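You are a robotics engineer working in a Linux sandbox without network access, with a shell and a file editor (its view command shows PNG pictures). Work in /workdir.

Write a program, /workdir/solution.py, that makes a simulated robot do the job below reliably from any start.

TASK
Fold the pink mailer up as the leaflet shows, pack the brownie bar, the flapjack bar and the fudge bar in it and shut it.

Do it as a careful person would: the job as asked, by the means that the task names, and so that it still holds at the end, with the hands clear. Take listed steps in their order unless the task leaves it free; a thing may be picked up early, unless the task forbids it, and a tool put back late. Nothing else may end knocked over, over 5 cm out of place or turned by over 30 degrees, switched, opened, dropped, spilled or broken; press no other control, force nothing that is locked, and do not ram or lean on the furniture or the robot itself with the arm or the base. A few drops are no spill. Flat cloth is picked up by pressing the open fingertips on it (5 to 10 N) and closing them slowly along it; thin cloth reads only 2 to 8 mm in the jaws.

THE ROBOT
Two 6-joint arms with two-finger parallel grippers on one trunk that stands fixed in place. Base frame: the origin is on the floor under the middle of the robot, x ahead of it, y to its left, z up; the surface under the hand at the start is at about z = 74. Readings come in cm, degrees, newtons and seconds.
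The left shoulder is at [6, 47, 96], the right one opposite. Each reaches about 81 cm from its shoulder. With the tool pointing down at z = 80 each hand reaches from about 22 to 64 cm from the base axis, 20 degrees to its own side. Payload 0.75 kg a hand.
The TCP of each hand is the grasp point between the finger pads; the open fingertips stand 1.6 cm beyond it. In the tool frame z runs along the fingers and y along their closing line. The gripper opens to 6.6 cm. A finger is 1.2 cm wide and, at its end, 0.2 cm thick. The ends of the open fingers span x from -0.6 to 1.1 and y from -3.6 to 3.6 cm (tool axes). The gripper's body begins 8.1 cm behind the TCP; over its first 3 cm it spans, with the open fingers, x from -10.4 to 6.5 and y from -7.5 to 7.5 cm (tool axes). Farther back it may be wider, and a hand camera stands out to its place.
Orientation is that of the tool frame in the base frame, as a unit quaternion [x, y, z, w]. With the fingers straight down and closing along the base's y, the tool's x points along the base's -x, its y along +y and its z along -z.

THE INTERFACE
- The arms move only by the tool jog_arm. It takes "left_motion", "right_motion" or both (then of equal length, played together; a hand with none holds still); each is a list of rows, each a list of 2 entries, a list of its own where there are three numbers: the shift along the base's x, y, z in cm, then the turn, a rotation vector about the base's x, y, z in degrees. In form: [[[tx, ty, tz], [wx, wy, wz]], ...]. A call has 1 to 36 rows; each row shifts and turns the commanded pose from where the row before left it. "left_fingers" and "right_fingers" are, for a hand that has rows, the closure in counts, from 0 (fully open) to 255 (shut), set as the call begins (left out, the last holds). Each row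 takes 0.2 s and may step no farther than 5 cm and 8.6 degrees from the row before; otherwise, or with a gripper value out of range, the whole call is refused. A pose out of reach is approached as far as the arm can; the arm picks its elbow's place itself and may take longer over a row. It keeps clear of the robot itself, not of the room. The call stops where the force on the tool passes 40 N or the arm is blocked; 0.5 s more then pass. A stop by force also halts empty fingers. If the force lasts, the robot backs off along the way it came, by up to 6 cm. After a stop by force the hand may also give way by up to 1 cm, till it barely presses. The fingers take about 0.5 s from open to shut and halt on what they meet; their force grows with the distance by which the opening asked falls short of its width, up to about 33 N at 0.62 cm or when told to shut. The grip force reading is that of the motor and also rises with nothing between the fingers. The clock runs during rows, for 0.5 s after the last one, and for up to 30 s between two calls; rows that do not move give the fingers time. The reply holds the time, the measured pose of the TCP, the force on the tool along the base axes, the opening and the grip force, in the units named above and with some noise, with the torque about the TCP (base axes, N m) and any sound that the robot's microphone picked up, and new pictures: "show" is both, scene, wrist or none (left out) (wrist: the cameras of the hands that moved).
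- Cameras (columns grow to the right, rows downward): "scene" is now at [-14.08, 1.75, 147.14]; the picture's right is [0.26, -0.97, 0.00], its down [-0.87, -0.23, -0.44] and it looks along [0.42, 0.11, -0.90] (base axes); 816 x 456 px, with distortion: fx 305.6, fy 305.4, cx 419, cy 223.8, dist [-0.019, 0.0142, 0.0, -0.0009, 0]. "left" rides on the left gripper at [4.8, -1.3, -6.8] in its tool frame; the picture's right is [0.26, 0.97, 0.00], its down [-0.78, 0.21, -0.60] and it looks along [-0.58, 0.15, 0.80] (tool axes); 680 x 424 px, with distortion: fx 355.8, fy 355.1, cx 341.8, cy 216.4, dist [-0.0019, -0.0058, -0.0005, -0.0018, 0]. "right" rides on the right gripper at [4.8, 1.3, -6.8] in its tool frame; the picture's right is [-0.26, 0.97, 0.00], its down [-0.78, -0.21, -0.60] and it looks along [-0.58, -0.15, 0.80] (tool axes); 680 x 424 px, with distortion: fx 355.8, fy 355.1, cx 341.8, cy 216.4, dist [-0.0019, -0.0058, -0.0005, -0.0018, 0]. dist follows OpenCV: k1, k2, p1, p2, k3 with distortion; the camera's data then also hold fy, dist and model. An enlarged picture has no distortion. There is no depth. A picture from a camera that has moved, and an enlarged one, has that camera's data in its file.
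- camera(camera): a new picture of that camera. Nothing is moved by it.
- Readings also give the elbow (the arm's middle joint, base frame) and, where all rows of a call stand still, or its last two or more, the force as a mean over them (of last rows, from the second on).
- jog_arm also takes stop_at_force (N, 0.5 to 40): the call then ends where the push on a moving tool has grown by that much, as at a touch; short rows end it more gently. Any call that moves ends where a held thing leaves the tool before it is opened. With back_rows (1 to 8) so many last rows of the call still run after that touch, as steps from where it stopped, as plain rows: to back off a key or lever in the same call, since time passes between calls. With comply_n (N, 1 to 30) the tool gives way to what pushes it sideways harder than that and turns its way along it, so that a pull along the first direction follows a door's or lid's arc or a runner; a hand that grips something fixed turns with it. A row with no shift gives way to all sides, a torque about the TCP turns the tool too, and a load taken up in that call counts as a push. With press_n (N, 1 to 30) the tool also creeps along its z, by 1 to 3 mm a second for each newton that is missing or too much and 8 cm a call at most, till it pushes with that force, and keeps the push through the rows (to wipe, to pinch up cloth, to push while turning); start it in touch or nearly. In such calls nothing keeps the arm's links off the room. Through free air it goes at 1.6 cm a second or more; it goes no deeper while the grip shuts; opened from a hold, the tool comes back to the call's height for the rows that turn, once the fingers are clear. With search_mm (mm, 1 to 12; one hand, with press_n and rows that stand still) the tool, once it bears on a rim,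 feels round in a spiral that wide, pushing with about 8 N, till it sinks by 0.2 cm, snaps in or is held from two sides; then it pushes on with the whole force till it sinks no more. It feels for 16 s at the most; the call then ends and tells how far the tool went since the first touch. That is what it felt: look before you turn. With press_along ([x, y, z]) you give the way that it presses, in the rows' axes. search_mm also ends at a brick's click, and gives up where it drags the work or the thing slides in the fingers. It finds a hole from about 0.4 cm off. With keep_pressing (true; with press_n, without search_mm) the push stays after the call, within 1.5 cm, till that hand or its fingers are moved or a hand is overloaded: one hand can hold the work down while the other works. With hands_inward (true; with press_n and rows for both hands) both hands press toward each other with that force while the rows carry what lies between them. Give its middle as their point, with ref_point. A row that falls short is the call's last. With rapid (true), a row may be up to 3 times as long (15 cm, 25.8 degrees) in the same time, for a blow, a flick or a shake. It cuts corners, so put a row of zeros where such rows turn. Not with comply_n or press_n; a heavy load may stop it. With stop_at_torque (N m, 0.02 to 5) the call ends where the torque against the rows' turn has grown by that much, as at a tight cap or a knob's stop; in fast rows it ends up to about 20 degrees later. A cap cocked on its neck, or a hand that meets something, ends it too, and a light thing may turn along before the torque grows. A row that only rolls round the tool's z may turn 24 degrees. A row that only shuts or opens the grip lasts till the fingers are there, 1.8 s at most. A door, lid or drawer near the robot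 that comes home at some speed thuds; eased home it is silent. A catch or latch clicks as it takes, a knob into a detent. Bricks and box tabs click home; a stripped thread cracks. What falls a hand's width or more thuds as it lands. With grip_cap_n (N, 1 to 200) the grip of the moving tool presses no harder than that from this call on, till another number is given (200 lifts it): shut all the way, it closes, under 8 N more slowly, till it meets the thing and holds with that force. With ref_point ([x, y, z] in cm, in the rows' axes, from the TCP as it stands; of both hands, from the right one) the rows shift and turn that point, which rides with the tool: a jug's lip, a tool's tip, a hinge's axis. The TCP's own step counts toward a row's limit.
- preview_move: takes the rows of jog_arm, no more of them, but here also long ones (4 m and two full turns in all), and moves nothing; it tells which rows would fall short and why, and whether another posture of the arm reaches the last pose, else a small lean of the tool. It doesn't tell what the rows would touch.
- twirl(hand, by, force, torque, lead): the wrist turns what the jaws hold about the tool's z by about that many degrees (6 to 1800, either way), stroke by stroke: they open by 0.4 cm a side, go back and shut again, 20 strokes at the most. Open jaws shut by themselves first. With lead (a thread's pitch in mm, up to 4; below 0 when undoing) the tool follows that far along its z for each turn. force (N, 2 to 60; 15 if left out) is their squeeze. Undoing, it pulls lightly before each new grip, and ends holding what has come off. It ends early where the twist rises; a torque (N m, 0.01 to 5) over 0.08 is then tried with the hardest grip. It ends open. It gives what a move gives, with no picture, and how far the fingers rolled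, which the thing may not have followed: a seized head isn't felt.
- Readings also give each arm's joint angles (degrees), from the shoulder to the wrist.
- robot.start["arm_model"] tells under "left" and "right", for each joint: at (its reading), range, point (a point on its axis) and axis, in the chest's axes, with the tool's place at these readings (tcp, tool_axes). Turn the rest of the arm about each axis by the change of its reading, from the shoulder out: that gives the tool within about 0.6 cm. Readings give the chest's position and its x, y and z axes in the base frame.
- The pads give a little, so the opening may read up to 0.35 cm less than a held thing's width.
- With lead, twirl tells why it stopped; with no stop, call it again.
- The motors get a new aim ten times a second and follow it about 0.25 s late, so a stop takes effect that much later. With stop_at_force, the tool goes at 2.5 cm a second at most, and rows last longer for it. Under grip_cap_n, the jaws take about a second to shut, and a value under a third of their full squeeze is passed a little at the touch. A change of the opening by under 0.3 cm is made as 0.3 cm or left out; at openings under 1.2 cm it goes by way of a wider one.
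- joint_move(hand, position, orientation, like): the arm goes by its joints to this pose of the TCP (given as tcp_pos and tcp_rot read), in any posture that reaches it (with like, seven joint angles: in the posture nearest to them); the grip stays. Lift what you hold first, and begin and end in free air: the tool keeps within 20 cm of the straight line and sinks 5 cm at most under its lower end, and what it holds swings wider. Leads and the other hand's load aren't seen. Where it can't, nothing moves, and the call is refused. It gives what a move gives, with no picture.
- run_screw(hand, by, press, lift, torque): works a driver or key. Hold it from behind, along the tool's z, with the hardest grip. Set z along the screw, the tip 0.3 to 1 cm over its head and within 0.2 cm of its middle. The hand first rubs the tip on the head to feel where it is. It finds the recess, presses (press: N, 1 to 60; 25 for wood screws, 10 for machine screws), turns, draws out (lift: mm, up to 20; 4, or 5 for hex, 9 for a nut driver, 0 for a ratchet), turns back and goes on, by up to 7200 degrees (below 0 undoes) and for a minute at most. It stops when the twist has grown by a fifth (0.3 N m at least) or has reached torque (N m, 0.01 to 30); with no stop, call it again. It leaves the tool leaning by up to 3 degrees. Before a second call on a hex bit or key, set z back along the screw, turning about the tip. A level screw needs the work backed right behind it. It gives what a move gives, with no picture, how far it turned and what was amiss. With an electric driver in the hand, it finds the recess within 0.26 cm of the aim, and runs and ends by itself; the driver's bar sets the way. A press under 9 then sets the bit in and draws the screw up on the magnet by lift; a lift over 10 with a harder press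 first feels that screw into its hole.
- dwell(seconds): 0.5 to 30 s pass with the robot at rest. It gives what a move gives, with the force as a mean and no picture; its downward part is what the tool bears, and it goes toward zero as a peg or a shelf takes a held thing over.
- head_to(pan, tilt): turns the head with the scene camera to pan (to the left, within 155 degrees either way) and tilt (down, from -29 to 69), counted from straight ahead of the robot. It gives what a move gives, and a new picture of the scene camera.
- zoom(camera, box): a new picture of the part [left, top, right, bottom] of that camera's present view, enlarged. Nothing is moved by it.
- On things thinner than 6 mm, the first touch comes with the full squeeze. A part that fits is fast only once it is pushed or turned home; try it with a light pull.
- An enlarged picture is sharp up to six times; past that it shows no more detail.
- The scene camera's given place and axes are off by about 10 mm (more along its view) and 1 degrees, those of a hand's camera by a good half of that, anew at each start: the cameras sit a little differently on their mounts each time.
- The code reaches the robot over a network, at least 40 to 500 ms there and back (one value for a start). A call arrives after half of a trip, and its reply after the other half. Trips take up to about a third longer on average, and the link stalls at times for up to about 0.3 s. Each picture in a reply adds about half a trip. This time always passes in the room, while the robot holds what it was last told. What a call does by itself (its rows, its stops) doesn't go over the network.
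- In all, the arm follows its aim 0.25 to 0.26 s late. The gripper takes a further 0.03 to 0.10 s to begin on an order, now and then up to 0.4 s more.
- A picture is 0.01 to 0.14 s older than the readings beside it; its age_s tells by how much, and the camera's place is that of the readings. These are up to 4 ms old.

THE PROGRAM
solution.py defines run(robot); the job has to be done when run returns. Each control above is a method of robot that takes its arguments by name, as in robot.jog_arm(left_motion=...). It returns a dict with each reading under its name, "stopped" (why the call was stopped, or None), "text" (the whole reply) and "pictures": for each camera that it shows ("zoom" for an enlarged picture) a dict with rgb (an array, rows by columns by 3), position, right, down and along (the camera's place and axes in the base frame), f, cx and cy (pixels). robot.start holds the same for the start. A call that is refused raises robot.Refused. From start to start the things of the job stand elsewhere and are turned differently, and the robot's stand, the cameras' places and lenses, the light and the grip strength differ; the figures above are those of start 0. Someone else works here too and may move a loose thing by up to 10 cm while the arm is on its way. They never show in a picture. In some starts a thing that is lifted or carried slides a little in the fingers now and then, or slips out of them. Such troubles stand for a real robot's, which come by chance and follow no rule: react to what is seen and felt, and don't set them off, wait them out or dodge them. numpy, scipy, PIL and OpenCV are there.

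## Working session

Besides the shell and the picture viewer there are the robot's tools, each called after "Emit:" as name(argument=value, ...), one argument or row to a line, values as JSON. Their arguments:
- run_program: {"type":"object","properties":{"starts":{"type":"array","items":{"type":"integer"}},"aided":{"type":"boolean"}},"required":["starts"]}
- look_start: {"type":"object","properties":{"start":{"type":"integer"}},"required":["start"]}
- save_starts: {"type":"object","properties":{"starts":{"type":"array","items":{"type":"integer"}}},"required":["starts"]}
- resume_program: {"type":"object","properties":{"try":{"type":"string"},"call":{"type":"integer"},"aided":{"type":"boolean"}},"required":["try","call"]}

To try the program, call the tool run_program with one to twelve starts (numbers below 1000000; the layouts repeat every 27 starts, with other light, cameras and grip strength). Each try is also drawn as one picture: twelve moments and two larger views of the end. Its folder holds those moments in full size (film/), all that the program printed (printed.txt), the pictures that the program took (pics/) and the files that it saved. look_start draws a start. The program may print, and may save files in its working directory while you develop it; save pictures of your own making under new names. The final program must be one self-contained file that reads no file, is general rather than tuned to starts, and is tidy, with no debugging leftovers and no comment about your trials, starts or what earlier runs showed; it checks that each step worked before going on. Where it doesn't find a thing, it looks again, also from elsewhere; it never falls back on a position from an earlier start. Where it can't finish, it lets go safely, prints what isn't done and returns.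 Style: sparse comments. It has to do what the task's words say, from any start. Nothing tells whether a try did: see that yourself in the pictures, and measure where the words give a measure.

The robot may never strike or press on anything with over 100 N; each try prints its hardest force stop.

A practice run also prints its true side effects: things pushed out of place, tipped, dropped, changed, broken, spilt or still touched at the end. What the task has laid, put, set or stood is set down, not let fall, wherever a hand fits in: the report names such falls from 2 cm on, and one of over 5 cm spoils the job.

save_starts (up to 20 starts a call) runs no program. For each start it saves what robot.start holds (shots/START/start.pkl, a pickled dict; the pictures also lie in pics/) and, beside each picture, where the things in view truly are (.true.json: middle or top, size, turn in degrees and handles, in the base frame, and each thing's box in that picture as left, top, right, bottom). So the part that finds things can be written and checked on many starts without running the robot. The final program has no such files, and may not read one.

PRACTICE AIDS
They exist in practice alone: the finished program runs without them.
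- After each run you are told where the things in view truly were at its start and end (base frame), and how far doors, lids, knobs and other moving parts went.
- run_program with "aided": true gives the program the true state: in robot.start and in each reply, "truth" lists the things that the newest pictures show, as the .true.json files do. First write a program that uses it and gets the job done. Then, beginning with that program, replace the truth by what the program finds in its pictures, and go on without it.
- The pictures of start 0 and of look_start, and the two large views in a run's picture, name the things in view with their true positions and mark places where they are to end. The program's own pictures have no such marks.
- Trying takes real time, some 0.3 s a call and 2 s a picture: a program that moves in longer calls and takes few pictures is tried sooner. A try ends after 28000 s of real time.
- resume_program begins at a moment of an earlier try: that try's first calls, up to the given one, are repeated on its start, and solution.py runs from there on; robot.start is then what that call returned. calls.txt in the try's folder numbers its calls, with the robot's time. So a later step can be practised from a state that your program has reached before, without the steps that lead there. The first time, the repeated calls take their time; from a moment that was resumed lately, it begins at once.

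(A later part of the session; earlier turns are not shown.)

```bash
cd /workdir; cat dev/p1_geom.py dev/p2_vision.py
```

```text
"""Folds the pink mailer as its leaflet shows, packs the three bars and shuts it.

Lengths are in cm and angles in degrees. The mailer's own frame has its origin under the middle
of its floor, X toward the lid, Y to the left and Z up.
"""
import itertools

import cv2
import numpy as np
from scipy.ndimage import map_coordinates, uniform_filter1d
from scipy.optimize import least_squares
from scipy.spatial.transform import Rotation

SIDE = {'left': 1, 'right': -1}
TABLE = 74.0
CARD = 0.15
OPEN = 6.6
TIP = np.array([0.25, 0.0, 1.6])
DOWN = np.diag([-1.0, 1.0, -1.0])


class Trouble(Exception):
    """A step that could not be brought to its end."""


# ---------------------------------------------------------------- geometry

def vec(*v):
    return np.array(v, float)


def unit(v):
    return np.asarray(v, float) / np.linalg.norm(v)


def sind(a):
    return np.sin(np.radians(a))


def cosd(a):
    return np.cos(np.radians(a))


def rx(a):
    c, s = cosd(a), sind(a)
    return np.array([[1, 0, 0], [0, c, -s], [0, s, c]])


def ry(a):
    c, s = cosd(a), sind(a)
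    return np.array([[c, 0, s], [0, 1, 0], [-s, 0, c]])


def rz(a):
    c, s = cosd(a), sind(a)
    return np.array([[c, -s, 0], [s, c, 0], [0, 0, 1]])


def turn(w):
    return cv2.Rodrigues(np.radians(np.asarray(w, float)))[0]


def turn_of(R):
    return Rotation.from_matrix(R).as_rotvec(degrees=True)


def wrap(a, period=360):
    return (a + period / 2) % period - period / 2


def tool_axes(z, y):
    """The tool's axes with the fingers along z and closing as nearly as may be along y."""
    z = unit(z)
    y = unit(np.asarray(y, float) - z * np.dot(y, z))
    return np.c_[np.cross(y, z), y, z]


# ---------------------------------------------------------------- the arms' kinematics

UPPER, UPPER_BEND, FORE, HAND = 30.585, 11.23, 30.0, 19.97
FLANGE = ry(-90) @ DOWN
JOINT_RANGE = np.array([[-175, 175], [-104, 70], [2, 178], [-175, 175], [-105, 126], [-175, 175]], float)


def forward(hand, q):
    """TCP position and axes, and a point on each joint's axis with that axis."""
    s = SIDE[hand]
    shoulder = vec(6, 47 * s, 96)
    R = rz(-s * q[0])
    axes = [vec(0, 0, -s), R[:, 1], R[:, 1]]
    elbow = shoulder + UPPER * (R @ ry(q[1] + UPPER_BEND))[:, 2]
    R = R @ ry(q[1] + q[2] - 90)
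    wrist = elbow + FORE * R[:, 0]
    axes.append(-s * R[:, 0])
    R = R @ rx(-s * q[3]) @ ry(q[4])
    axes += [R[:, 1], -s * R[:, 0]]
    points = np.array([shoulder, shoulder, elbow, elbow, wrist, wrist])
    return wrist + HAND * R[:, 0], R @ rx(-s * q[5]) @ FLANGE, points, np.array(axes)


def inverse(hand, p, R, near):
    """Joint angles for a TCP pose, in the posture nearest to the angles given."""
    s = SIDE[hand]
    w = p - HAND * R[:, 2] - vec(6, 47 * s, 96)
    d = np.linalg.norm(w)
    rise = np.degrees(np.arcsin(w[2] / d))
    a = np.degrees(np.arccos(np.clip((UPPER ** 2 + d * d - FORE ** 2) / (2 * UPPER * d), -1, 1)))
    b = np.degrees(np.arccos(np.clip((FORE ** 2 + d * d - UPPER ** 2) / (2 * FORE * d), -1, 1)))
    q0, q1 = -s * np.degrees(np.arctan2(w[1], w[0])), 90 - rise - a - UPPER_BEND
    q2 = b - rise + 90 - q1
    M = (rz(-s * q0) @ ry(q1 + q2 - 90)).T @ R @ FLANGE.T
    pitch = np.degrees(np.arccos(np.clip(M[0, 0], -1, 1)))
    roll1 = -s * np.degrees(np.arctan2(M[1, 0], -M[2, 0]))
    roll2 = -s * np.degrees(np.arctan2(M[0, 1], M[0, 2]))
    wrists = [vec(near[3] + wrap(roll1 + k - near[3]), p, near[5] + wrap(roll2 + k - near[5]))
              for k, p in ((0, pitch), (180, -pitch))]
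    return np.r_[q0, q1, q2, min(wrists, key=lambda c: np.abs(c - near[3:]).sum())]


def weight_torque(hand, q):
    """Roughly what the arm's own weight puts on each joint, in N m."""
    p, R, points, axes = forward(hand, q)
    parts = ((1, 0.8, (points[0] + points[2]) / 2), (2, 0.85, 0.35 * points[2] + 0.65 * points[4]), (5, 0.6, p - 10 * R[:, 2]))
    return sum((np.arange(6) <= last) * (np.cross(at - points, vec(0, 0, -0.0981 * mass)) * axes).sum(1)
               for last, mass, at in parts)


# ---------------------------------------------------------------- the mailer

def mirrored(half):
    return half + [(x, -y) for x, y in reversed(half)]


def make_panels():
    """name: (parent, a point on the crease, the crease's axis, outline in the flat blank)."""
    panels = {
        'floor': (None, None, None, mirrored([(-6.1, 9.58), (6.1, 9.58)])),
        'front': ('floor', (-6.1, 0), (0, 1), mirrored([(-11.4, 0.3), (-12.4, 1.1), (-12.4, 9.35), (-6.1, 9.35)])),
        'back': ('floor', (6.1, 0), (0, -1), mirrored([(6.1, 9.35), (12.49, 9.35)])),
        'lid': ('back', (12.49, 0), (0, -1), mirrored([(12.49, 8.75), (24.42, 8.75)])),
        'tuck': ('lid', (24.42, 0), (0, -1),
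                 mirrored([(24.42, 8.36), (28.2, 8.36), (29.1, 8.17), (29.75, 7.7), (30.2, 7.0), (30.37, 6.1)])),
    }
    ear = [(6.25, 9.35), (6.25, 14.6), (6.6, 14.95), (10.65, 14.95), (12.0, 12.45), (12.27, 9.35)]
    for hand, s in SIDE.items():
        for name, parent, y, outline in (
                ('outer', 'floor', 9.58, [(-6.12, 9.58), (-6.12, 15.97), (6.12, 15.97), (6.12, 9.58)]),
                ('top', hand + ' outer', 15.97, [(-5.82, 15.97), (-5.8, 16.47), (5.8, 16.47), (5.82, 15.97)]),
                ('inner', hand + ' top', 16.47, [(-5.8, 16.47), (-5.52, 22.6), (5.52, 22.6), (5.8, 16.47)]),
                ('back ear', 'back', 9.35, ear),
                ('front ear', 'front', 9.35, [(-x, y) for x, y in reversed(ear)]),
                ('wing', 'lid', 8.75, [(12.56, 8.75), (12.96, 10.18), (13.84, 11.43), (14.85, 12.46),
                                       (17.72, 14.35), (22.0, 14.35), (23.87, 8.75)])):
            panels[f'{hand} {name}'] = (parent, (0, s * y), (s, 0), [(x, s * y) for x, y in outline[::s]])
    return panels


PANELS = make_panels()


def rim_samples(outline, spacing=0.7):
    """Points along a panel's outline and the outward direction at each."""
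    corners = np.c_[outline, np.zeros(len(outline))]
    points, outward = [], []
    for a, b in zip(corners, np.roll(corners, -1, 0)):
        n = int(np.linalg.norm(b - a) / spacing)
        points += [a + (b - a) * (k + 0.5) / n for k in range(n)]
        outward += [np.cross(vec(0, 0, 1), unit(b - a))] * n
    return np.array(points), np.array(outward)


RIMS = {name: rim_samples(panel[3]) for name, panel in PANELS.items()}


class Mailer:
    """Where the mailer lies and how far each crease is folded."""

    def __init__(self, x, y, yaw, folds=None):
        self.x, self.y, self.yaw = x, y, yaw
        self.folds = dict.fromkeys(list(PANELS)[1:], 0.0) | (folds or {})

    def changed(self, shift=(0, 0, 0), folds=None):
        return Mailer(self.x + shift[0], self.y + shift[1], self.yaw + shift[2], self.folds | (folds or {}))

    @property
    def axes(self):
        return rz(self.yaw)

    def to_base(self, p):
        return vec(self.x, self.y, TABLE) + np.asarray(p, float) @ self.axes.T

    def from_base(self, p):
        return (np.asarray(p, float) - vec(self.x, self.y, TABLE)) @ self.axes

    def frames(self):
        """For each panel the turn and shift that take it from the flat blank to the base frame."""
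        frames = {'floor': (self.axes, vec(self.x, self.y, TABLE + CARD / 2))}
        for name, (parent, pivot, axis, _) in PANELS.items():
            if parent:
                R, t = frames[parent]
                fold, pivot = turn(vec(*axis, 0) * self.folds[name]), vec(*pivot, 0)
                frames[name] = (R @ fold, t + R @ (pivot - fold @ pivot))
        return frames

    def outlines(self):
        return {name: np.array(PANELS[name][3]) @ R[:, :2].T + t for name, (R, t) in self.frames().items()}

    def rim(self, eye):
        """The rims of the faces that are turned toward the eye, with their outward directions."""
        points, outward = [], []
        for name, (R, t) in self.frames().items():
            p = RIMS[name][0] @ R.T + t
            points.append(p + R[:, 2] * CARD / 2 * np.sign(R[:, 2] @ (eye - p[0])))
            outward.append(RIMS[name][1] @ R.T)
        return np.concatenate(points), np.concatenate(outward)


# ---------------------------------------------------------------- pictures

class Lens:
    """A camera's place (its axes are right, down and along) and its projection."""

    def __init__(self, position, axes, focal, centre, dist):
        self.position, self.axes, self.focal, self.centre, self.dist = position, axes, focal, centre, dist

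    @staticmethod
    def of(pic):
        axes = Rotation.from_matrix(np.c_[pic['right'], pic['down'], pic['along']]).as_matrix()
        dist = pic.get('dist')
        return Lens(vec(*pic['position']), axes, vec(pic['f'], pic.get('fy') or pic['f']),
                    vec(pic['cx'], pic['cy']), np.zeros(5) if dist is None else vec(*dist))

    def placed(self, position, axes):
        return Lens(position, axes, self.focal, self.centre, self.dist)

    def nudged(self, x):
        return self.placed(self.position + x[:3], turn(x[3:6]) @ self.axes)

    def depth(self, points):
        return (points - self.position) @ self.axes[:, 2]

    def project(self, points):
        p = (np.atleast_2d(points) - self.position) @ self.axes
        x, y = np.clip(p[:, :2] / np.maximum(p[:, 2:], 0.5), -50, 50).T
        k1, k2, p1, p2, k3 = self.dist
        r2 = np.minimum(x * x + y * y, 3.0)
        gain = 1 + r2 * (k1 + r2 * (k2 + r2 * k3))
        bent = np.c_[x * gain + 2 * p1 * x * y + p2 * (r2 + 2 * x * x), y * gain + p1 * (r2 + 2 * y * y) + 2 * p2 * x * y]
        return bent * self.focal + self.centre

    def on_level(self, pixels, z):
        """Where the rays through these pixels meet the height z."""
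        K = np.array([[self.focal[0], 0, self.centre[0]], [0, self.focal[1], self.centre[1]], [0, 0, 1]])
        xy = cv2.undistortPoints(np.asarray(pixels, float).reshape(-1, 1, 2), K, self.dist).reshape(-1, 2)
        rays = np.c_[xy, np.ones(len(xy))] @ self.axes.T
        return self.position + rays * ((z - self.position[2]) / np.minimum(rays[:, 2:], -1e-3))


def ramp(v, low, high):
    return np.clip((v - low) / (high - low), 0, 1)


class Picture:
    """A picture with maps of what looks like pink card, like wood and like the black robot."""

    def __init__(self, pic):
        self.rgb = np.asarray(pic['rgb'])
        self.lens = Lens.of(pic)
        self.size = vec(*self.rgb.shape[1::-1])
        smooth = cv2.GaussianBlur(self.rgb.astype(np.float32), (0, 0), 0.9)
        log = np.log(smooth + 8)
        self.red, self.blue = log[..., 0] - log[..., 1], log[..., 2] - log[..., 1]
        self.bright = smooth.max(2)
        self.pink = ramp(self.blue, -0.3, -0.14) * ramp(self.red, 0.08, 0.15) * ramp(self.bright, 55, 85)
        self.wood = ramp(-self.blue, 0.16, 0.26) * ramp(self.bright, 45, 70)

    def inside(self, pixels, margin=3):
        return ((pixels > margin) & (pixels < self.size - 1 - margin)).all(-1)


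def sample(image, pixels):
    return map_coordinates(image, [pixels[..., 1], pixels[..., 0]], order=1, mode='nearest')


def fill(shape, lens, polygons):
    mask = np.zeros(shape, np.uint8)
    for polygon in polygons:
        if lens.depth(polygon).min() > 1:
            cv2.fillPoly(mask, [np.round(lens.project(polygon) * 8).astype(np.int32)], 255, shift=3)
    return mask


def find_rim(picture, lens, mailer, reach):
    """Finds the mailer's silhouette within reach pixels of where it is expected.

    Returns the indices of the rim points that were found, their pixels and the normals there.
    """
    points, outward = mailer.rim(lens.position)
    along = np.roll(points, -1, 0) - points
    along = np.where(np.abs((outward * np.roll(outward, -1, 0)).sum(1, keepdims=True)) > 0.9999,
                     along, points - np.roll(points, 1, 0))
    pixels = lens.project(points)
    tangent = lens.project(points + 0.05 * along) - pixels
    normal = np.c_[-tangent[:, 1], tangent[:, 0]] / (np.linalg.norm(tangent, axis=1, keepdims=True) + 1e-9)
    normal *= np.sign((normal * (lens.project(points + 0.05 * outward) - pixels)).sum(1, keepdims=True))
    mask = fill(picture.pink.shape, lens, mailer.outlines().values())
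    clear = (0.3 * lens.focal[0] / np.maximum(lens.depth(points), 1)).clip(3, 12)[:, None]
    free = (sample(mask, pixels + normal * clear) == 0) & (sample(mask, pixels + normal * 2 * clear) == 0)
    index = np.flatnonzero(free & picture.inside(pixels) & (lens.depth(points) > 3))
    if not len(index):
        return index, np.zeros((0, 2)), np.zeros((0, 2))
    steps = np.arange(-reach - 10, reach + 10.1, 0.5)
    line = pixels[index, None] + steps[:, None] * normal[index, None]
    pink = uniform_filter1d(sample(picture.pink, line), 5, axis=1)
    wood = uniform_filter1d(sample(picture.wood, line) * picture.inside(line, 1), 7, axis=1)
    score = (np.roll(pink, 4, 1) - np.roll(pink, -4, 1)) * np.roll(pink, 8, 1) * np.maximum(
        np.roll(wood, -8, 1), np.roll(wood, -14, 1))
    score *= (np.abs(steps) <= reach)
    best = (score * (1 - 0.4 * np.abs(steps) / reach)).argmax(1)
    rows = np.arange(len(index))
    window = np.clip(best[:, None] + np.arange(-5, 6), 0, len(steps) - 1)
    weight = score[rows[:, None], window].clip(0) ** 2 + 1e-9
    offset = (weight * steps[window]).sum(1) / weight.sum(1)
    good = score[rows, best] > 0.45
    index = index[good]
    return index, pixels[index] + offset[good, None] * normal[index], normal[index]


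def fit_rims(pictures, model, x, prior, reaches=(30, 16, 8, 4)):
    """Fits x so that the mailer's silhouette matches in all pictures.

    model(x) gives a (lens, mailer) for each picture and prior(x) further residuals. Returns x
    and for each picture the count of rim points that agree.
    """
    def misses(x, found):
        return [((lens.project(mailer.rim(lens.position)[0][index]) - pixels) * normal).sum(1)
                for (lens, mailer), (index, pixels, normal) in zip(model(x), found)]

    for reach in reaches:
        found = [find_rim(picture, lens, mailer, reach) for picture, (lens, mailer) in zip(pictures, model(x))]
        scale = max(reach / 4, 1.0)

        def residuals(x):
            miss = np.concatenate(misses(x, found)) / scale
            return np.r_[np.sign(miss) * np.sqrt(np.log1p(miss * miss)), prior(x)]

        x = least_squares(residuals, x, max_nfev=12, xtol=1e-4, ftol=1e-4).x
    return x, [int((np.abs(miss) < 2).sum()) for miss in misses(x, found)]


def finger_outline():
    """Points on the silhouette of the open fingers as a hand's camera sees it, with tangents."""
    points, tangents = [], []
    for s in (1, -1):
        corners = np.array([(1.47, 1.63, -1.9), (0.75, 0.16, 1.6), (0.75, 0, 1.6), (-0.25, 0, 1.6), (-1.46, 0.32, -1.9)])
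        corners[:, 1] = s * (corners[:, 1] + OPEN / 2)
        for a, b, n in zip(corners, corners[1:], (10, 2, 8, 10)):
            points += [a + (b - a) * (k + 0.5) / n for k in range(n)]
            tangents += [s * (b - a)] * n
    return np.array(points), np.array(tangents)


def fit_mount(picture, lens):
    """Corrects a hand camera's place in its tool frame by where the open fingers show."""
    points, tangents = finger_outline()

    def expected(lens):
        pixels = lens.project(points)
        t = lens.project(points + 0.01 * tangents) - pixels
        return pixels, np.c_[-t[:, 1], t[:, 0]] / np.linalg.norm(t, axis=1, keepdims=True)

    blurred = cv2.GaussianBlur(np.log(picture.bright + 25), (0, 0), 3)
    normal = expected(lens)[1]
    shifts = np.array(list(itertools.product(np.arange(-1.8, 1.9, 0.2), repeat=3)))
    pixels = lens.project((points - shifts[:, None]).reshape(-1, 3)).reshape(len(shifts), -1, 2)
    contrast = (sample(blurred, pixels + 7 * normal) - sample(blurred, pixels - 7 * normal)).mean(1)
    x = np.r_[shifts[contrast.argmax()], 0, 0, 0]
    for reach in (16, 10, 6, 4):
        pixels, normal = expected(lens.nudged(x))
        steps = np.arange(-reach, reach + 0.1, 0.25)
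        slope = np.gradient(sample(picture.bright, pixels[:, None] + steps[:, None] * normal[:, None]), axis=1)
        slope = uniform_filter1d(slope, 5, axis=1)
        edge, seen = pixels + steps[slope.argmax(1), None] * normal, slope.max(1) > 1.2

        def residuals(x):
            return np.r_[((lens.nudged(x).project(points) - edge) * normal).sum(1)[seen] / 0.5, x[:3] / 0.5, x[3:] / 0.4]

        result = least_squares(residuals, x, loss='soft_l1', f_scale=2)
        x = result.x
    return lens.nudged(x), int((np.abs(result.fun[:-6]) < 3).sum())
```

```bash
cd /workdir; cat dev/p3_motion.py dev/p4_survey.py dev/p5_fold.py
```

```text
# ---------------------------------------------------------------- moving

ARM_SPREAD = vec(1.5, 1.5, 2.0, 4.0, 3.0, 4.0, 0.3, 0.3, 0.3, 0.4, 0.4, 0.4)
GIVE = vec(0.7, 0.2, 0.19, 0.7, 0.38, 2.0)
REACH = 59.8


class Pose:
    """A place and axes for the fingertips, and the force with which they are to push there."""

    def __init__(self, at, axes, push=(0, 0, 0)):
        self.at, self.axes, self.push = np.asarray(at, float), axes, np.asarray(push, float)

    def toward(self, other, share):
        return Pose(self.at + share * (other.at - self.at), turn(share * turn_of(other.axes @ self.axes.T)) @ self.axes,
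                    self.push + share * (other.push - self.push))

    def shifted(self, by, push=(0, 0, 0)):
        return Pose(self.at + by, self.axes, push)

    def rows_to(self, other, step):
        return int(np.ceil(max(np.linalg.norm(other.at - self.at) / step, np.linalg.norm(other.push - self.push) / 4,
                               np.linalg.norm(turn_of(other.axes @ self.axes.T)) / min(3 * step + 1, 6.5), 0.1)))


class Arm:
    """One arm. Its poses are those of the point between the ends of the fingers, as they truly lie.

    errors holds the joints' offsets, a shift of the shoulder and a turn of the camera on its mount.
    """

    def __init__(self, hand, start):
        self.hand, self.side = hand, SIDE[hand]
        self.errors = np.zeros(12)
        self.lag = np.c_[np.zeros(6), vec(0, 0.15, 0.15, 0, 0, 0), vec(0.35, 0.55, 0.35, 0.15, 0.15, 0.2)]
        self.lag_spread = np.array([np.diag([0.2, 0.04, 0.15]) ** 2] * 6)
        self.travel = 0.0
        self.mount = None
        self.read(start)
        self.settle()

    def read(self, reply):
        if self.hand + '_tcp_pos' in reply:
            self.tcp = vec(*reply[self.hand + '_tcp_pos']), Rotation.from_quat(reply[self.hand + '_tcp_rot']).as_matrix()
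            self.joints = inverse(self.hand, *self.tcp, np.delete(reply[self.hand + '_joint angles'], 2))
            self.width = reply[self.hand + '_grip_width']
            self.squeeze = reply[self.hand + '_grip_force']
            self.force = vec(*reply[self.hand + '_contact_force'])

    def settle(self):
        """Takes the measured pose as the commanded one."""
        self.aim, self.wanted, self.drag, self.push = self.tcp, self.joints, np.zeros(6), np.zeros(3)

    def pose_at(self, joints, errors=None):
        errors = self.errors if errors is None else errors
        p, R = forward(self.hand, joints + errors[:6])[:2]
        return p + R @ TIP + errors[6:9], R

    def stretch(self, pose):
        """How far from the shoulder the wrist has to be."""
        return np.linalg.norm(pose.at - self.errors[6:9] - pose.axes @ (TIP + vec(0, 0, HAND)) - vec(6, 47 * self.side, 96))

    def joints_for(self, pose, near):
        if self.stretch(pose) > REACH:
            raise Trouble(f'the {self.hand} hand does not reach {pose.at.round(1)}')
        p = pose.at - self.errors[6:9] - pose.axes @ TIP
        return inverse(self.hand, p, pose.axes, near + self.errors[:6]) - self.errors[:6]

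    def lens_at(self, joints, errors=None):
        errors = self.errors if errors is None else errors
        p, R = self.pose_at(joints, errors)
        R = R @ turn(errors[9:])
        return self.mount.placed(p + R @ (self.mount.position - TIP), R @ self.mount.axes)

    @property
    def pose(self):
        return Pose(*self.pose_at(self.joints))

    @property
    def goal(self):
        return Pose(*self.pose_at(self.wanted), self.push)

    def lag_causes(self, joints):
        """What a joint trails its command by: something of its own, the weight on it and friction."""
        return np.c_[np.ones(6), weight_torque(self.hand, joints), -self.drag]

    def learn_lag(self):
        """Improves the estimate of the lag from where a move through free air has ended."""
        causes = self.lag_causes(self.wanted)
        miss = self.joints - inverse(self.hand, *self.aim, self.wanted) - (causes * self.lag).sum(1)
        self.lag_spread[:, 0, 0] += min(0.0006 * self.travel, 0.02)
        self.travel = 0.0
        for j, cause in enumerate(causes):
            noise = (0.08 if j < 3 else 0.15) + 0.5 * (abs(self.drag[j]) < 1)
            gain = self.lag_spread[j] @ cause / (cause @ self.lag_spread[j] @ cause + noise ** 2)
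            self.lag[j] += gain * np.clip(miss[j], -1, 1)
            self.lag_spread[j] -= np.outer(gain, cause @ self.lag_spread[j])

    def row(self, pose):
        """The row that leads on to this pose, with a lead in each joint that makes up for its lag."""
        joints = self.joints_for(pose, self.wanted)
        self.drag = np.clip(self.drag + (joints - self.wanted) / 0.12, -1, 1)
        self.travel += np.abs(joints - self.wanted).max()
        points, axes = forward(self.hand, joints)[2:]
        torque = (np.cross(pose.at - points, pose.push / 100) * axes).sum(1)
        aim = forward(self.hand, joints - (self.lag_causes(joints) * self.lag).sum(1) + GIVE * torque)[:2]
        row = [(aim[0] - self.aim[0]).tolist(), turn_of(aim[1] @ self.aim[1].T).tolist()]
        self.aim, self.wanted, self.push = aim, joints, pose.push
        return row


def closure(width):
    return int(round(np.clip(255 * (1 - width / OPEN), 0, 255)))


class Rig:
    """The robot with both arms."""

    def __init__(self, robot):
        self.robot = robot
        self.arms = {hand: Arm(hand, robot.start) for hand in SIDE}

    def call(self, name, **arguments):
        reply = getattr(self.robot, name)(**arguments)
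        for arm in self.arms.values():
            arm.read(reply)
        return reply

    def jump(self, arm, pose):
        """Goes by the joints, after which the commanded pose is known exactly."""
        joints = arm.joints_for(pose, arm.wanted)
        p, R = forward(arm.hand, joints)[:2]
        self.call('joint_move', hand=arm.hand, position=p.tolist(), orientation=Rotation.from_matrix(R).as_quat().tolist(),
                  like=np.insert(joints, 2, 0).tolist())
        arm.aim, arm.wanted, arm.drag, arm.push = (p, R), joints, np.zeros(6), np.zeros(3)

    def move(self, paths, step=3.0, widths=None, rest=0, free=False, **options):
        """Leads each arm through its list of poses; the lists are of one length and played together."""
        poses = {arm: [] for arm in paths}
        last = {arm: arm.goal for arm in paths}
        for leg in zip(*paths.values()):
            leg = dict(zip(paths, leg))
            n = max(last[arm].rows_to(leg[arm], step) for arm in paths)
            for arm in paths:
                poses[arm] += [last[arm].toward(leg[arm], (k + 1) / n) for k in range(n)]
            last = leg
        for arm in paths:
            poses[arm] += [last[arm]] * rest
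        count = len(next(iter(poses.values())))
        show = options.pop('show', None)
        for first in range(0, count, 36):
            arguments = dict(options)
            if show and first + 36 >= count:
                arguments['show'] = show
            for arm in paths:
                arguments[arm.hand + '_motion'] = [arm.row(pose) for pose in poses[arm][first:first + 36]]
                if widths and arm in widths and not first:
                    arguments[arm.hand + '_fingers'] = closure(widths[arm])
            reply = self.call('jog_arm', **arguments)
            if reply['stopped'] or any('out of reach' in key for key in reply):
                for arm in paths:
                    arm.settle()
                return reply
        for arm in paths if free else ():
            arm.learn_lag()
        return reply


# ---------------------------------------------------------------- finding things

VIEWS = ((-6, 14, 18, 10, 0, 25), (-8, 12, 10, 20, 8, 0), (0, 17, 8, 5, 0, -30), (2, 14, 9, 35, -5, 30), (-3, 20, 9, 10, 5, 70))
LENS_SPREAD = vec(0.04, 0.04, 0.05, 0.2, 0.2, 0.2)


class Bench(Rig):
    """The robot and what it knows of the table."""

    mailer = None

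    def find_mounts(self, pictures):
        for arm in self.arms.values():
            picture, (p, R) = Picture(pictures[arm.hand]), arm.tcp
            arm.mount = fit_mount(picture, picture.lens.placed((picture.lens.position - p) @ R, R.T @ picture.lens.axes))[0]

    def calibrate(self):
        """Finds the arms' errors and the blank's exact place from the hands' pictures of it."""
        arms, views = list(self.arms.values()), []
        for X, Y, Z, lean, pitch, roll in VIEWS:
            reply = self.move({arm: [Pose(self.mailer.to_base((X, arm.side * Y, Z)),
                                          rx(-arm.side * lean) @ ry(pitch) @ rz(-arm.side * roll) @ DOWN)] for arm in arms},
                              rest=1, free=True, show='wrist')
            views += [(k, arm.joints, Picture(reply['pictures'][arm.hand])) for k, arm in enumerate(arms)]

        def model(x):
            mailer = self.mailer.changed(x[24:])
            return [(arms[k].lens_at(joints, x[12 * k:12 * k + 12]), mailer) for k, joints, _ in views]

        x, counts = fit_rims([view[2] for view in views], model, np.zeros(27),
                             lambda x: x / np.r_[ARM_SPREAD, ARM_SPREAD, 2, 2, 3], (50, 35, 24, 16, 8))
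        self.mailer = self.mailer.changed(x[24:])
        for k, arm in enumerate(arms):
            arm.errors = x[12 * k:12 * k + 12]
        print(x, counts)

    def look(self, reply, moved=0.3, folds=()):
        """Corrects the mailer's place and the folds named by the hands' pictures."""
        arms = [arm for arm in self.arms.values() if arm.hand in reply['pictures']]
        pictures = [Picture(reply['pictures'][arm.hand]) for arm in arms]
        lenses = [arm.lens_at(arm.joints) for arm in arms]
        n = 6 * len(arms)

        def mailer(x):
            return self.mailer.changed(x[n:n + 3], {name: self.mailer.folds[name] + a for name, a in zip(folds, x[n + 3:])})

        def model(x):
            return [(lens.nudged(x[6 * k:6 * k + 6]), mailer(x)) for k, lens in enumerate(lenses)]

        spread = np.r_[np.tile(LENS_SPREAD, len(arms)), moved, moved, 3 * moved, [15] * len(folds)]
        reaches = (40, 24, 12, 6, 3) if moved > 0.5 or folds else (24, 12, 6, 3)
        x, counts = fit_rims(pictures, model, np.zeros(len(spread)), lambda x: x / spread, reaches)
        for arm, picture, (lens, m) in zip(arms, pictures, model(x)):
            draw(picture, lens, m, 'fit_' + arm.hand)
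        self.mailer = mailer(x)
        print('   look', x[n:], counts, {k: round(self.mailer.folds[k], 1) for k in folds}, vec(self.mailer.x, self.mailer.y, self.mailer.yaw))
        return counts


# ---------------------------------------------------------------- folding

EX, EY, UP = np.eye(3)
FINGER = 0.16
PRY_TRIES = ((-1.3, 0.35), (-1.6, 0.45), (-1.0, 0.3), (-2.0, 0.35), (-1.3, 0.55), (-0.6, 0.4), (-1.5, 0.25), (-2.4, 0.45))


def leaning(x, y, roll=0):
    """Tool axes in the mailer's frame, with the wrist leaning by x toward the lid and by y to the left."""
    return rx(-y) @ ry(x) @ rz(roll) @ DOWN


def swung(start, toward, angle):
    """The direction start, turned by this angle toward a direction square to it."""
    return start * cosd(angle) + toward * sind(angle)


class Folder(Bench):

    def at(self, point, axes, push=(0, 0, 0)):
        B = self.mailer.axes
        return Pose(self.mailer.to_base(point), B @ axes, B @ vec(*push))

    def finger_at(self, point, axes, which, width=OPEN, push=(0, 0, 0)):
        """The pose that brings the end of the finger on the side which to this point."""
        return self.at(point - axes[:, 1] * np.sign(axes[:, 1] @ which) * (width + FINGER) / 2, axes, push)

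    def where(self, arm):
        return self.mailer.from_base(arm.pose.at)

    def travel(self, targets, height, **options):
        """Up, over at this height above the table and down to the poses."""
        paths = {}
        for arm, pose in targets.items():
            here = arm.goal
            paths[arm] = [here.shifted(UP * max(TABLE + height - here.at[2], 0)),
                          pose.shifted(UP * max(TABLE + height - pose.at[2], 0)), pose]
        return self.move(paths, free=True, rest=1, **options)

    def press(self, arm, point, axes, force=12):
        self.move({arm: [self.at((*point, 0.6), axes), self.at((*point, 0.1), axes),
                         self.at((*point, 0.1), axes, -force * UP)]}, step=0.5)

    def pry(self, arm, name, edge, out, axes, angle, height=4):
        """Raises a flat panel a little: the jaws span it, close on its edge and roll about the inner finger."""
        def pose(a, width=OPEN, z=0.0, force=20):
            roll = turn(np.cross(out, UP) * a)
            return self.at(vec(*edge, z) - (OPEN - gap) * out + roll @ out * width / 2, roll @ axes, -force * UP)

        for tilt, gap in PRY_TRIES:
            reply = self.travel({arm: pose(tilt, z=1.5, force=0)}, height, widths={arm: OPEN}, grip_cap_n=200, show='wrist')
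            self.look(reply, 0.6)
            self.move({arm: [pose(tilt, z=0.4, force=0), pose(tilt, force=0), pose(tilt)]}, step=0.5)
            self.move({arm: [pose(tilt)]}, widths={arm: 5.4}, grip_cap_n=8, rest=2)
            span, reached, height = arm.width, tilt, 1.5
            for angles in (np.r_[np.arange(tilt, 3, 0.5), 4, 6, 8, 11, 14, 17], np.linspace(20, angle, 3)):
                if arm.squeeze > 1.5:
                    self.move({arm: [pose(a, span) for a in angles]}, step=1.5)
                    reached = angles[-1]
            held = arm.squeeze > 1.5
            self.move({arm: [pose(reached, span, force=0), pose(reached, span, 1.5, 0)]}, widths={arm: OPEN}, grip_cap_n=200)
            if held or reached == angle:
                self.mailer = self.mailer.changed(folds={name: 0.35 * angle})
                return
        raise Trouble(f'the {name} would not come off the table')

    def fold_over(self, arm, name, hinge, out, length, axes, seconds):
        """Gets the outer finger under a raised panel and pushes it right over, so that it springs back to upright."""
        hinge = vec(*hinge, CARD / 2)

        def pose(angle, radius):
            return self.finger_at(hinge + radius * swung(out, UP, angle), axes, out)

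        arc = [pose(a, length - 1.2) for a in np.linspace(25, 169, 13)]
        self.move({arm: [pose(1.8, length + 0.6), pose(2.2, length - 0.4), pose(12, length - 0.9)] + arc}, step=0.8)
        if seconds:
            self.call('dwell', seconds=seconds)
        self.move({arm: arc[::-1][:7] + [pose(95, length + 1.5)]}, step=1.5)
        self.mailer = self.mailer.changed(folds={name: 92})

    def crease_back_ear(self, arm, holder):
        s, name = arm.side, arm.hand + ' back ear'
        out = s * EY
        self.pry(arm, name, (8.6, 14.95 * s), out, leaning(0, 0), 28, 8)
        axes, firm = leaning(0, 45 * s), leaning(0, -30 * s)
        reply = self.travel({arm: self.finger_at(vec(8.6, 16.5 * s, 2), axes, out), holder: self.at((3, -4 * s, 2), firm)},
                            7, widths={holder: 0}, show='wrist')
        self.look(reply, 0.6, [name])
        self.press(holder, (3, -4 * s), firm)
        self.fold_over(arm, name, (8.6, 9.35 * s), out, 5.6, axes, 0)
```

```bash
cd /workdir; cat dev/debug.py dev/clear.py dev/build.sh dev/lg.sh dev/sheet.py dev/py; ls runs | tail -8; ls start0/pics; ls /tmp/*.py
```

```text
# ======================= debugging =======================
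import builtins, pickle, os, time
np.set_printoptions(precision=2, suppress=True, linewidth=200)
_log = None
def print(*a):
    global _log
    if _log is None: _log = open('log.txt', 'w')
    builtins.print(*a, file=_log, flush=True)
SHORT={'front wall':'F','back wall':'B','lid':'Lid','tuck flap':'T','left front ear':'lfe','right front ear':'rfe','left back ear':'lbe','right back ear':'rbe','left outer wall':'lo','left wall top':'lt','left inner wall':'li','right outer wall':'ro','right wall top':'rt','right inner wall':'ri','left lid wing':'lw','right lid wing':'rw'}
LONG={'front wall':'front','back wall':'back','lid':'lid','tuck flap':'tuck'}
for _s in SIDE:
    LONG.update({f'{_s} front ear':f'{_s} front ear',f'{_s} back ear':f'{_s} back ear',f'{_s} outer wall':f'{_s} outer',f'{_s} wall top':f'{_s} top',f'{_s} inner wall':f'{_s} inner',f'{_s} lid wing':f'{_s} wing'})
DBG=dict(n=0,truth={},time=0,pic=0,quiet=False)
def truth_line(T):
    m=T.get('pink mailer')
    return (f"[{m['centre']} {wrap(m['yaw']+90):.0f} t{m['tilt']}] " if m else '')+' '.join(f"{v}={T['pink mailer '+k]['now']:.{int(abs(T['pink mailer '+k]['now'])<10)}f}" for k,v in SHORT.items() if 'pink mailer '+k in T and abs(T['pink mailer '+k]['now'])>=0.3)
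def true_mailer():
    T=DBG['truth']; m=T['pink mailer']
    return Mailer(*m['centre'][:2],wrap(m['yaw']+90),{v:T['pink mailer '+k]['now'] for k,v in LONG.items() if 'pink mailer '+k in T})
_call=Rig.call
def _dbg_call(self,name,**k):
    r=_call(self,name,**k); DBG['n']+=1; DBG['time']=r.get('time',DBG['time'])
    s=f"#{DBG['n']} t{DBG['time']:.0f} {name[:4]}"
    M=getattr(self,'mailer',None)
    for h,a in self.arms.items():
        if h+'_motion' in k or k.get('hand')==h:
            p=a.pose.at; e=p-a.goal.at
            if M: p=M.from_base(p); e=e@M.axes
            s+=f" | {h[0]} {p} e{e} F{(a.force@M.axes if M else a.force).round(0)} w{a.width:.2f}/{a.squeeze:.0f}"
    for h,a in self.arms.items():
        if h+'_motion' in k and not r.get('stopped'):
            with open('rec.pkl','ab') as f: pickle.dump((h,a.joints,inverse(h,*a.aim,a.wanted),a.drag,a.force,r[h+'_torque']),f)
    if r.get('stopped'): s+=' STOP '+r['stopped'][:90]
    for key in r:
        if 'out of reach' in key: s+=' !!'+key[:30]+str(r[key])[:80]
        if 'sound' in key or 'heard' in key: s+=f' {key}:{r[key]}'
    if r.get('pictures') and r.get('truth'):
        T={t['name']:t for t in r['truth']}; DBG['truth'].update(T); s+='\n      ## '+truth_line(T)
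    if not DBG['quiet'] or r.get('stopped'): print(s)
    return r
Rig.call=_dbg_call
def checkpoint(rig,name):
    robot=rig.robot; rig.robot=None
    pickle.dump((rig,dict(DBG)),open(f'ck_{name}.pkl','wb')); rig.robot=robot
    print(f'=== checkpoint {name} at call',DBG['n'])
def restore(robot,path):
    rig,d=pickle.load(open(path,'rb')); DBG.update(d); rig.robot=robot
    for a in rig.arms.values(): a.__dict__.setdefault('push',np.zeros(3))
    return rig
import sys as _sys, types as _types
_m=_sys.modules['sol_dbg']=_types.ModuleType('sol_dbg')
for _k,_v in list(globals().items()):
    if isinstance(_v,type) and _v.__module__==__name__: _v.__module__='sol_dbg'; setattr(_m,_k,_v)
def draw(picture,lens,mailer,name):
    im=np.ascontiguousarray(picture.rgb).copy()
    for o in mailer.outlines().values():
        for a,b in zip(o,np.roll(o,-1,0)):
            P=a+(b-a)*np.linspace(0,1,12)[:,None]; P=P[lens.depth(P)>2]
            if len(P)>1: cv2.polylines(im,[np.round(lens.project(P)*8).astype(np.int32)],False,(0,255,0),1,cv2.LINE_AA,3)
    cv2.imwrite(f"{DBG['n']:03d}_{name}.png",im[...,::-1])
def snap(rig,centre=(0,0,3),w=70,name='z'):
    """scene zoom round a point of the mailer frame"""
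    if 'scene' not in DBG: DBG['scene']=Lens.of(rig.call('camera',camera='scene')['pictures']['scene'])
    c=DBG['scene'].project(rig.mailer.to_base(centre))[0]
    return rig.call('zoom',camera='scene',box=[int(c[0]-w),int(c[1]-w*.62),int(c[0]+w),int(c[1]+w*.62)])
import sys; sys.path.insert(0,'/workdir/dev')
from sol import *
np.set_printoptions(precision=1,suppress=True,linewidth=200)
def loft(secs,d=0.35):
    """secs: (z,x0,x1,y0,y1) -> surface points"""
    P=[]
    for a,b in zip(secs,secs[1:]):
        a,b=np.array(a,float),np.array(b,float)
        for t in np.linspace(0,1,int(abs(a[0]-b[0])/d)+2):
            z,x0,x1,y0,y1=a+(b-a)*t
            xs=np.linspace(x0,x1,int(abs(x1-x0)/d)+2); ys=np.linspace(y0,y1,int(abs(y1-y0)/d)+2)
            if t in (0,1): P+=[(x,y,z) for x in xs for y in ys]
            else: P+=[(x,y,z) for x in xs for y in (y0,y1)]+[(x,y,z) for y in ys for x in (x0,x1)]
    return np.array(P)
FING=loft([(1.6,-.25,.75,0,.16),(-4,-2.2,2.45,.48,2.5),(-5.2,-2.7,2.8,.58,2.55),(-7.3,-2.5,2.5,.65,2.6)],.3)
BODY={'rail':loft([(-7.3,-2.5,2,-7.5,7.5),(-10,-2.5,2,-7.5,7.5)],.5),'d405':loft([(-9,-10.4,-6,-2.1,2.1),(-13.5,-10.4,-2.5,-2.1,2.1)],.5),
 'cam':loft([(-7.5,3.5,6.5,-2.9,2.9),(-9.7,2,6.5,-2.9,2.9)],.5),'body':loft([(-10,-3,3,-3.5,3.5),(-23,-3,3,-3.5,3.5)],.6)}
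def cloud(pose,w,skip=0.0):
    F=FING[FING[:,2]<=1.6-skip]
    parts={'f+':F+[0,w/2,0],'f-':F*[1,-1,1]-[0,w/2,0],**BODY}
    return {k:(v-TIP)@pose.axes.T+pose.at for k,v in parts.items()}
def panel_dist(P,R,t,outline):
    q=(P-t)@R; o=np.array(outline,float); a=o; b=np.roll(o,-1,0); ab=b-a
    u=np.clip(((q[:,None,:2]-a)*ab).sum(2)/(ab*ab).sum(1),0,1)
    d=np.linalg.norm(q[:,None,:2]-(a+u[...,None]*ab),axis=2).min(1)
    cr=((a[:,1]>q[:,None,1])!=(b[:,1]>q[:,None,1]))&(q[:,None,0]<ab[:,0]*(q[:,None,1]-a[:,1])/(ab[:,1]+1e-12)+a[:,0])
    d[cr.sum(1)%2==1]=0
    return np.hypot(d,q[:,2])-CARD/2
def clear(pose,w,m,skip=1.2,lim=1.0,hand=None,others=None,flat=False):
    out={}
    C=cloud(pose,w,skip)
    for k,P in C.items():
        out[k,'table']=P[:,2].min()-TABLE
        out[k,'plate']=np.hypot(np.maximum(P[:,0]-17.3,0),np.maximum(P[:,2]-83.3,0)).min()-1
        for n,(R,t) in m.frames().items():
            if not flat and R[2,2]>0.9999: continue
            out[k,n]=panel_dist(P,R,t,PANELS[n][3]).min()
        if others:
            from scipy.spatial import cKDTree
            out[k,'other']=cKDTree(np.concatenate(list(cloud(*others).values()))).query(P)[0].min()-1
    s=' '.join(f"{a}/{b.replace('right ','r.').replace('left ','l.')}={v:.1f}" for (a,b),v in sorted(out.items(),key=lambda kv:kv[1]) if v<lim)
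    if hand:
        wr=pose.at-pose.axes@(TIP+vec(0,0,HAND))-vec(6,47*SIDE[hand],96)
        q=inverse(hand,pose.at-pose.axes@TIP,pose.axes,vec(45,10,80,0,60,0))
        s=f"reach {np.linalg.norm(wr):.1f} q{q[3:].round(0)} "+s
    return s,out
def render(items,m,name='/tmp/v.png'):
    """items: list of frames, each a (mailer,[(pose,w),...]); three orthographic views per frame"""
    rows=[]
    for m,grips in items:
        views=[]
        for A in (np.array([[0,-1,0],[-1,0,0],[0,0,1]]),np.array([[0,-1,0],[0,0,-1],[-1,0,0]]),np.array([[1,0,0],[0,0,-1],[0,-1,0]])):
            im=np.full((300,420,3),255,np.uint8); o=vec(m.x,m.y,TABLE+8)
            pr=lambda P:((P-o)@A.T)[:,:2]*8+[210,170]
            for pose,w in grips:
                for k,P in cloud(pose,w).items():
                    for p in pr(P).astype(int): cv2.circle(im,tuple(p),1,(150,150,150) if k[0]!='f' else (200,120,60),-1)
            for n,O in m.outlines().items(): cv2.polylines(im,[pr(O).astype(np.int32)],True,(80,0,220),1)
            views.append(im)
        rows.append(np.vstack(views))
    cv2.imwrite(name,np.hstack(rows))
class G(Folder):
    def __init__(s,m): s.mailer=m
def sparse():
    global FING,BODY
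    FING=loft([(1.6,-.25,.75,0,.16),(-4,-2.2,2.45,.48,2.5),(-5.2,-2.7,2.8,.58,2.55),(-7.3,-2.5,2.5,.65,2.6)],.7)
    BODY={'rail':loft([(-7.3,-2.5,2,-7.5,7.5),(-10,-2.5,2,-7.5,7.5)],1.2),'d405':loft([(-9,-10.4,-6,-2.1,2.1),(-13.5,-10.4,-2.5,-2.1,2.1)],1.2),
     'cam':loft([(-7.5,3.5,6.5,-2.9,2.9),(-9.7,2,6.5,-2.9,2.9)],1.2),'body':loft([(-10,-3,3,-3.5,3.5),(-23,-3,3,-3.5,3.5)],1.5)}
def score(pose,w,m,hand,contact,skip=1.5,others=None):
    """worst clearance; finger points count relative to their distance from the contact"""
    P=np.concatenate(list(cloud(pose,w).values())); r=np.linalg.norm(P-contact,axis=1); P=P[r>skip]; r=r[r>skip]
    d=np.minimum(P[:,2]-TABLE,np.hypot(np.maximum(P[:,0]-17.3,0),np.maximum(P[:,2]-83.3,0))-1)
    for n,(R,t) in m.frames().items():
        if R[2,2]>0.9999: continue
        near=np.abs((P-t)@R[:,2])<2.5
        if near.any(): d[near]=np.minimum(d[near],panel_dist(P[near],R,t,PANELS[n][3])-0.3)
    wr=np.linalg.norm(pose.at-pose.axes@(TIP+vec(0,0,HAND))-vec(6,47*SIDE[hand],96))
    q=inverse(hand,pose.at-pose.axes@TIP,pose.axes,vec(45,10,80,0,60,0))
    return min(((d+0.3)/np.clip(r/6,0.3,1)).min()-0.3,2,(59-wr)/2,(abs(q[4])-15)/8,(118-abs(q[4]))/8)
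#!/bin/bash
cd /workdir; cat dev/p[0-9]_*.py > dev/sol.py
if [ -n "$1" ]; then cat dev/sol.py dev/debug.py "$@" > solution.py; else cp dev/sol.py solution.py; fi
#!/bin/bash
# compact log of the last run (or of the run matching $2): last $1 calls
d=$(ls -d /workdir/runs/*${2}* | tail -1); echo $d
python3 - "$d" "${1:-40}" <<'P'
import sys,re
t=open(sys.argv[1]+'/log.txt').read()
t=re.sub(r'\n +## ',' ## ',t); t=re.sub(r' +',' ',t); t=t.replace('[ ','[').replace(' ]',']').replace('jog_ | ','').replace(', 74.1]',']').replace('np.float64','')
L=[l for l in t.split('\n') if l]
print('\n'.join(l[:230] for l in L[-int(sys.argv[2]):]))
P
import sys,glob,os
from PIL import Image,ImageDraw
d=sys.argv[1]
if d=='.' or not os.path.isdir(d): d=sorted(glob.glob('/workdir/runs/*'))[-1] if d=='.' else sorted(glob.glob(f'/workdir/runs/*{d}*'))[-1]
pat=sys.argv[2].split(',') ; cols=int(sys.argv[3]) if len(sys.argv)>3 else 3
fs=sorted({f for p in pat for f in glob.glob(f'{d}/pics/*{p}*.png')+glob.glob(f'{d}/*{p}*.png') if not f.endswith('film.png')})
if len(sys.argv)>4: fs=eval('fs['+sys.argv[4]+']')
w=min(816,1600//cols)
ims=[Image.open(f).convert('RGB') for f in fs]
ims=[i.resize((w,int(i.height*w/i.width)),Image.LANCZOS) for i in ims]
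h=max(i.height for i in ims)
W=Image.new('RGB',(w*cols,h*((len(ims)+cols-1)//cols)))
for k,(i,f) in enumerate(zip(ims,fs)):
    i=i.point(lambda v:255*(v/255)**0.75); ImageDraw.Draw(i).text((2,2),os.path.basename(f)[:-4],fill=(0,255,255),font_size=16); W.paste(i,(k%cols*w,k//cols*h))
W.save('/tmp/m.png'); print(d,len(fs))
#!/bin/bash
PYTHONPATH=/workdir/dev:$PYTHONPATH exec python3 "$@"
026_start6
026_start8
027_start7
028_start7
029_start7
030_start7
031_start26
032_start26
000_left.json
000_left.png
000_right.json
000_right.png
000_scene.json
000_scene.png
/tmp/c.py
/tmp/e.py
/tmp/f.py
/tmp/g.py
/tmp/g2.py
/tmp/g3.py
/tmp/geo.py
/tmp/k.py
/tmp/t.py
/tmp/top.py
/tmp/top2.py
/tmp/top3.py
/tmp/v.py
```

Emit:
look_start(
  start=26,
)

```text
time: 0.0
left_tcp_pos: [34.42, 7.45, 97.19]
left_tcp_rot: [0.003, 1.0, 0.01, -0.007]
left_contact_force: [0.9, -0.8, 0.4]
left_torque: [0.02, -0.03, -0.02]
left_grip_width: 6.6
left_grip_force: 0.0
left_joint angles: [54.3, 27.9, 0.0, 67.0, 0.1, 86.5, 53.9]
left_elbow: [17.3, 31.31, 119.72]
right_tcp_pos: [35.87, -21.43, 101.66]
right_tcp_rot: [-0.002, 1.0, -0.006, -0.008]
right_contact_force: [-0.1, 0.3, 0.0]
right_torque: [0.0, 0.04, 0.02]
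right_grip_width: 6.6
right_grip_force: 0.1
right_joint angles: [40.6, 7.6, 0.0, 88.7, 0.1, 84.8, 40.3]
right_elbow: [13.49, -40.59, 124.9]
chest position: [0.0, 0.01, 96.0]
chest axes: [[1.0, -0.0002, 0.0], [0.0002, 1.0, 0.0], [0.0, 0.0, 1.0]]
head pan, tilt: [6.9, 59.7]
pictures: runs/033_start26/pics/000_scene.png, runs/033_start26/pics/000_right.png, runs/033_start26/pics/000_left.png
```

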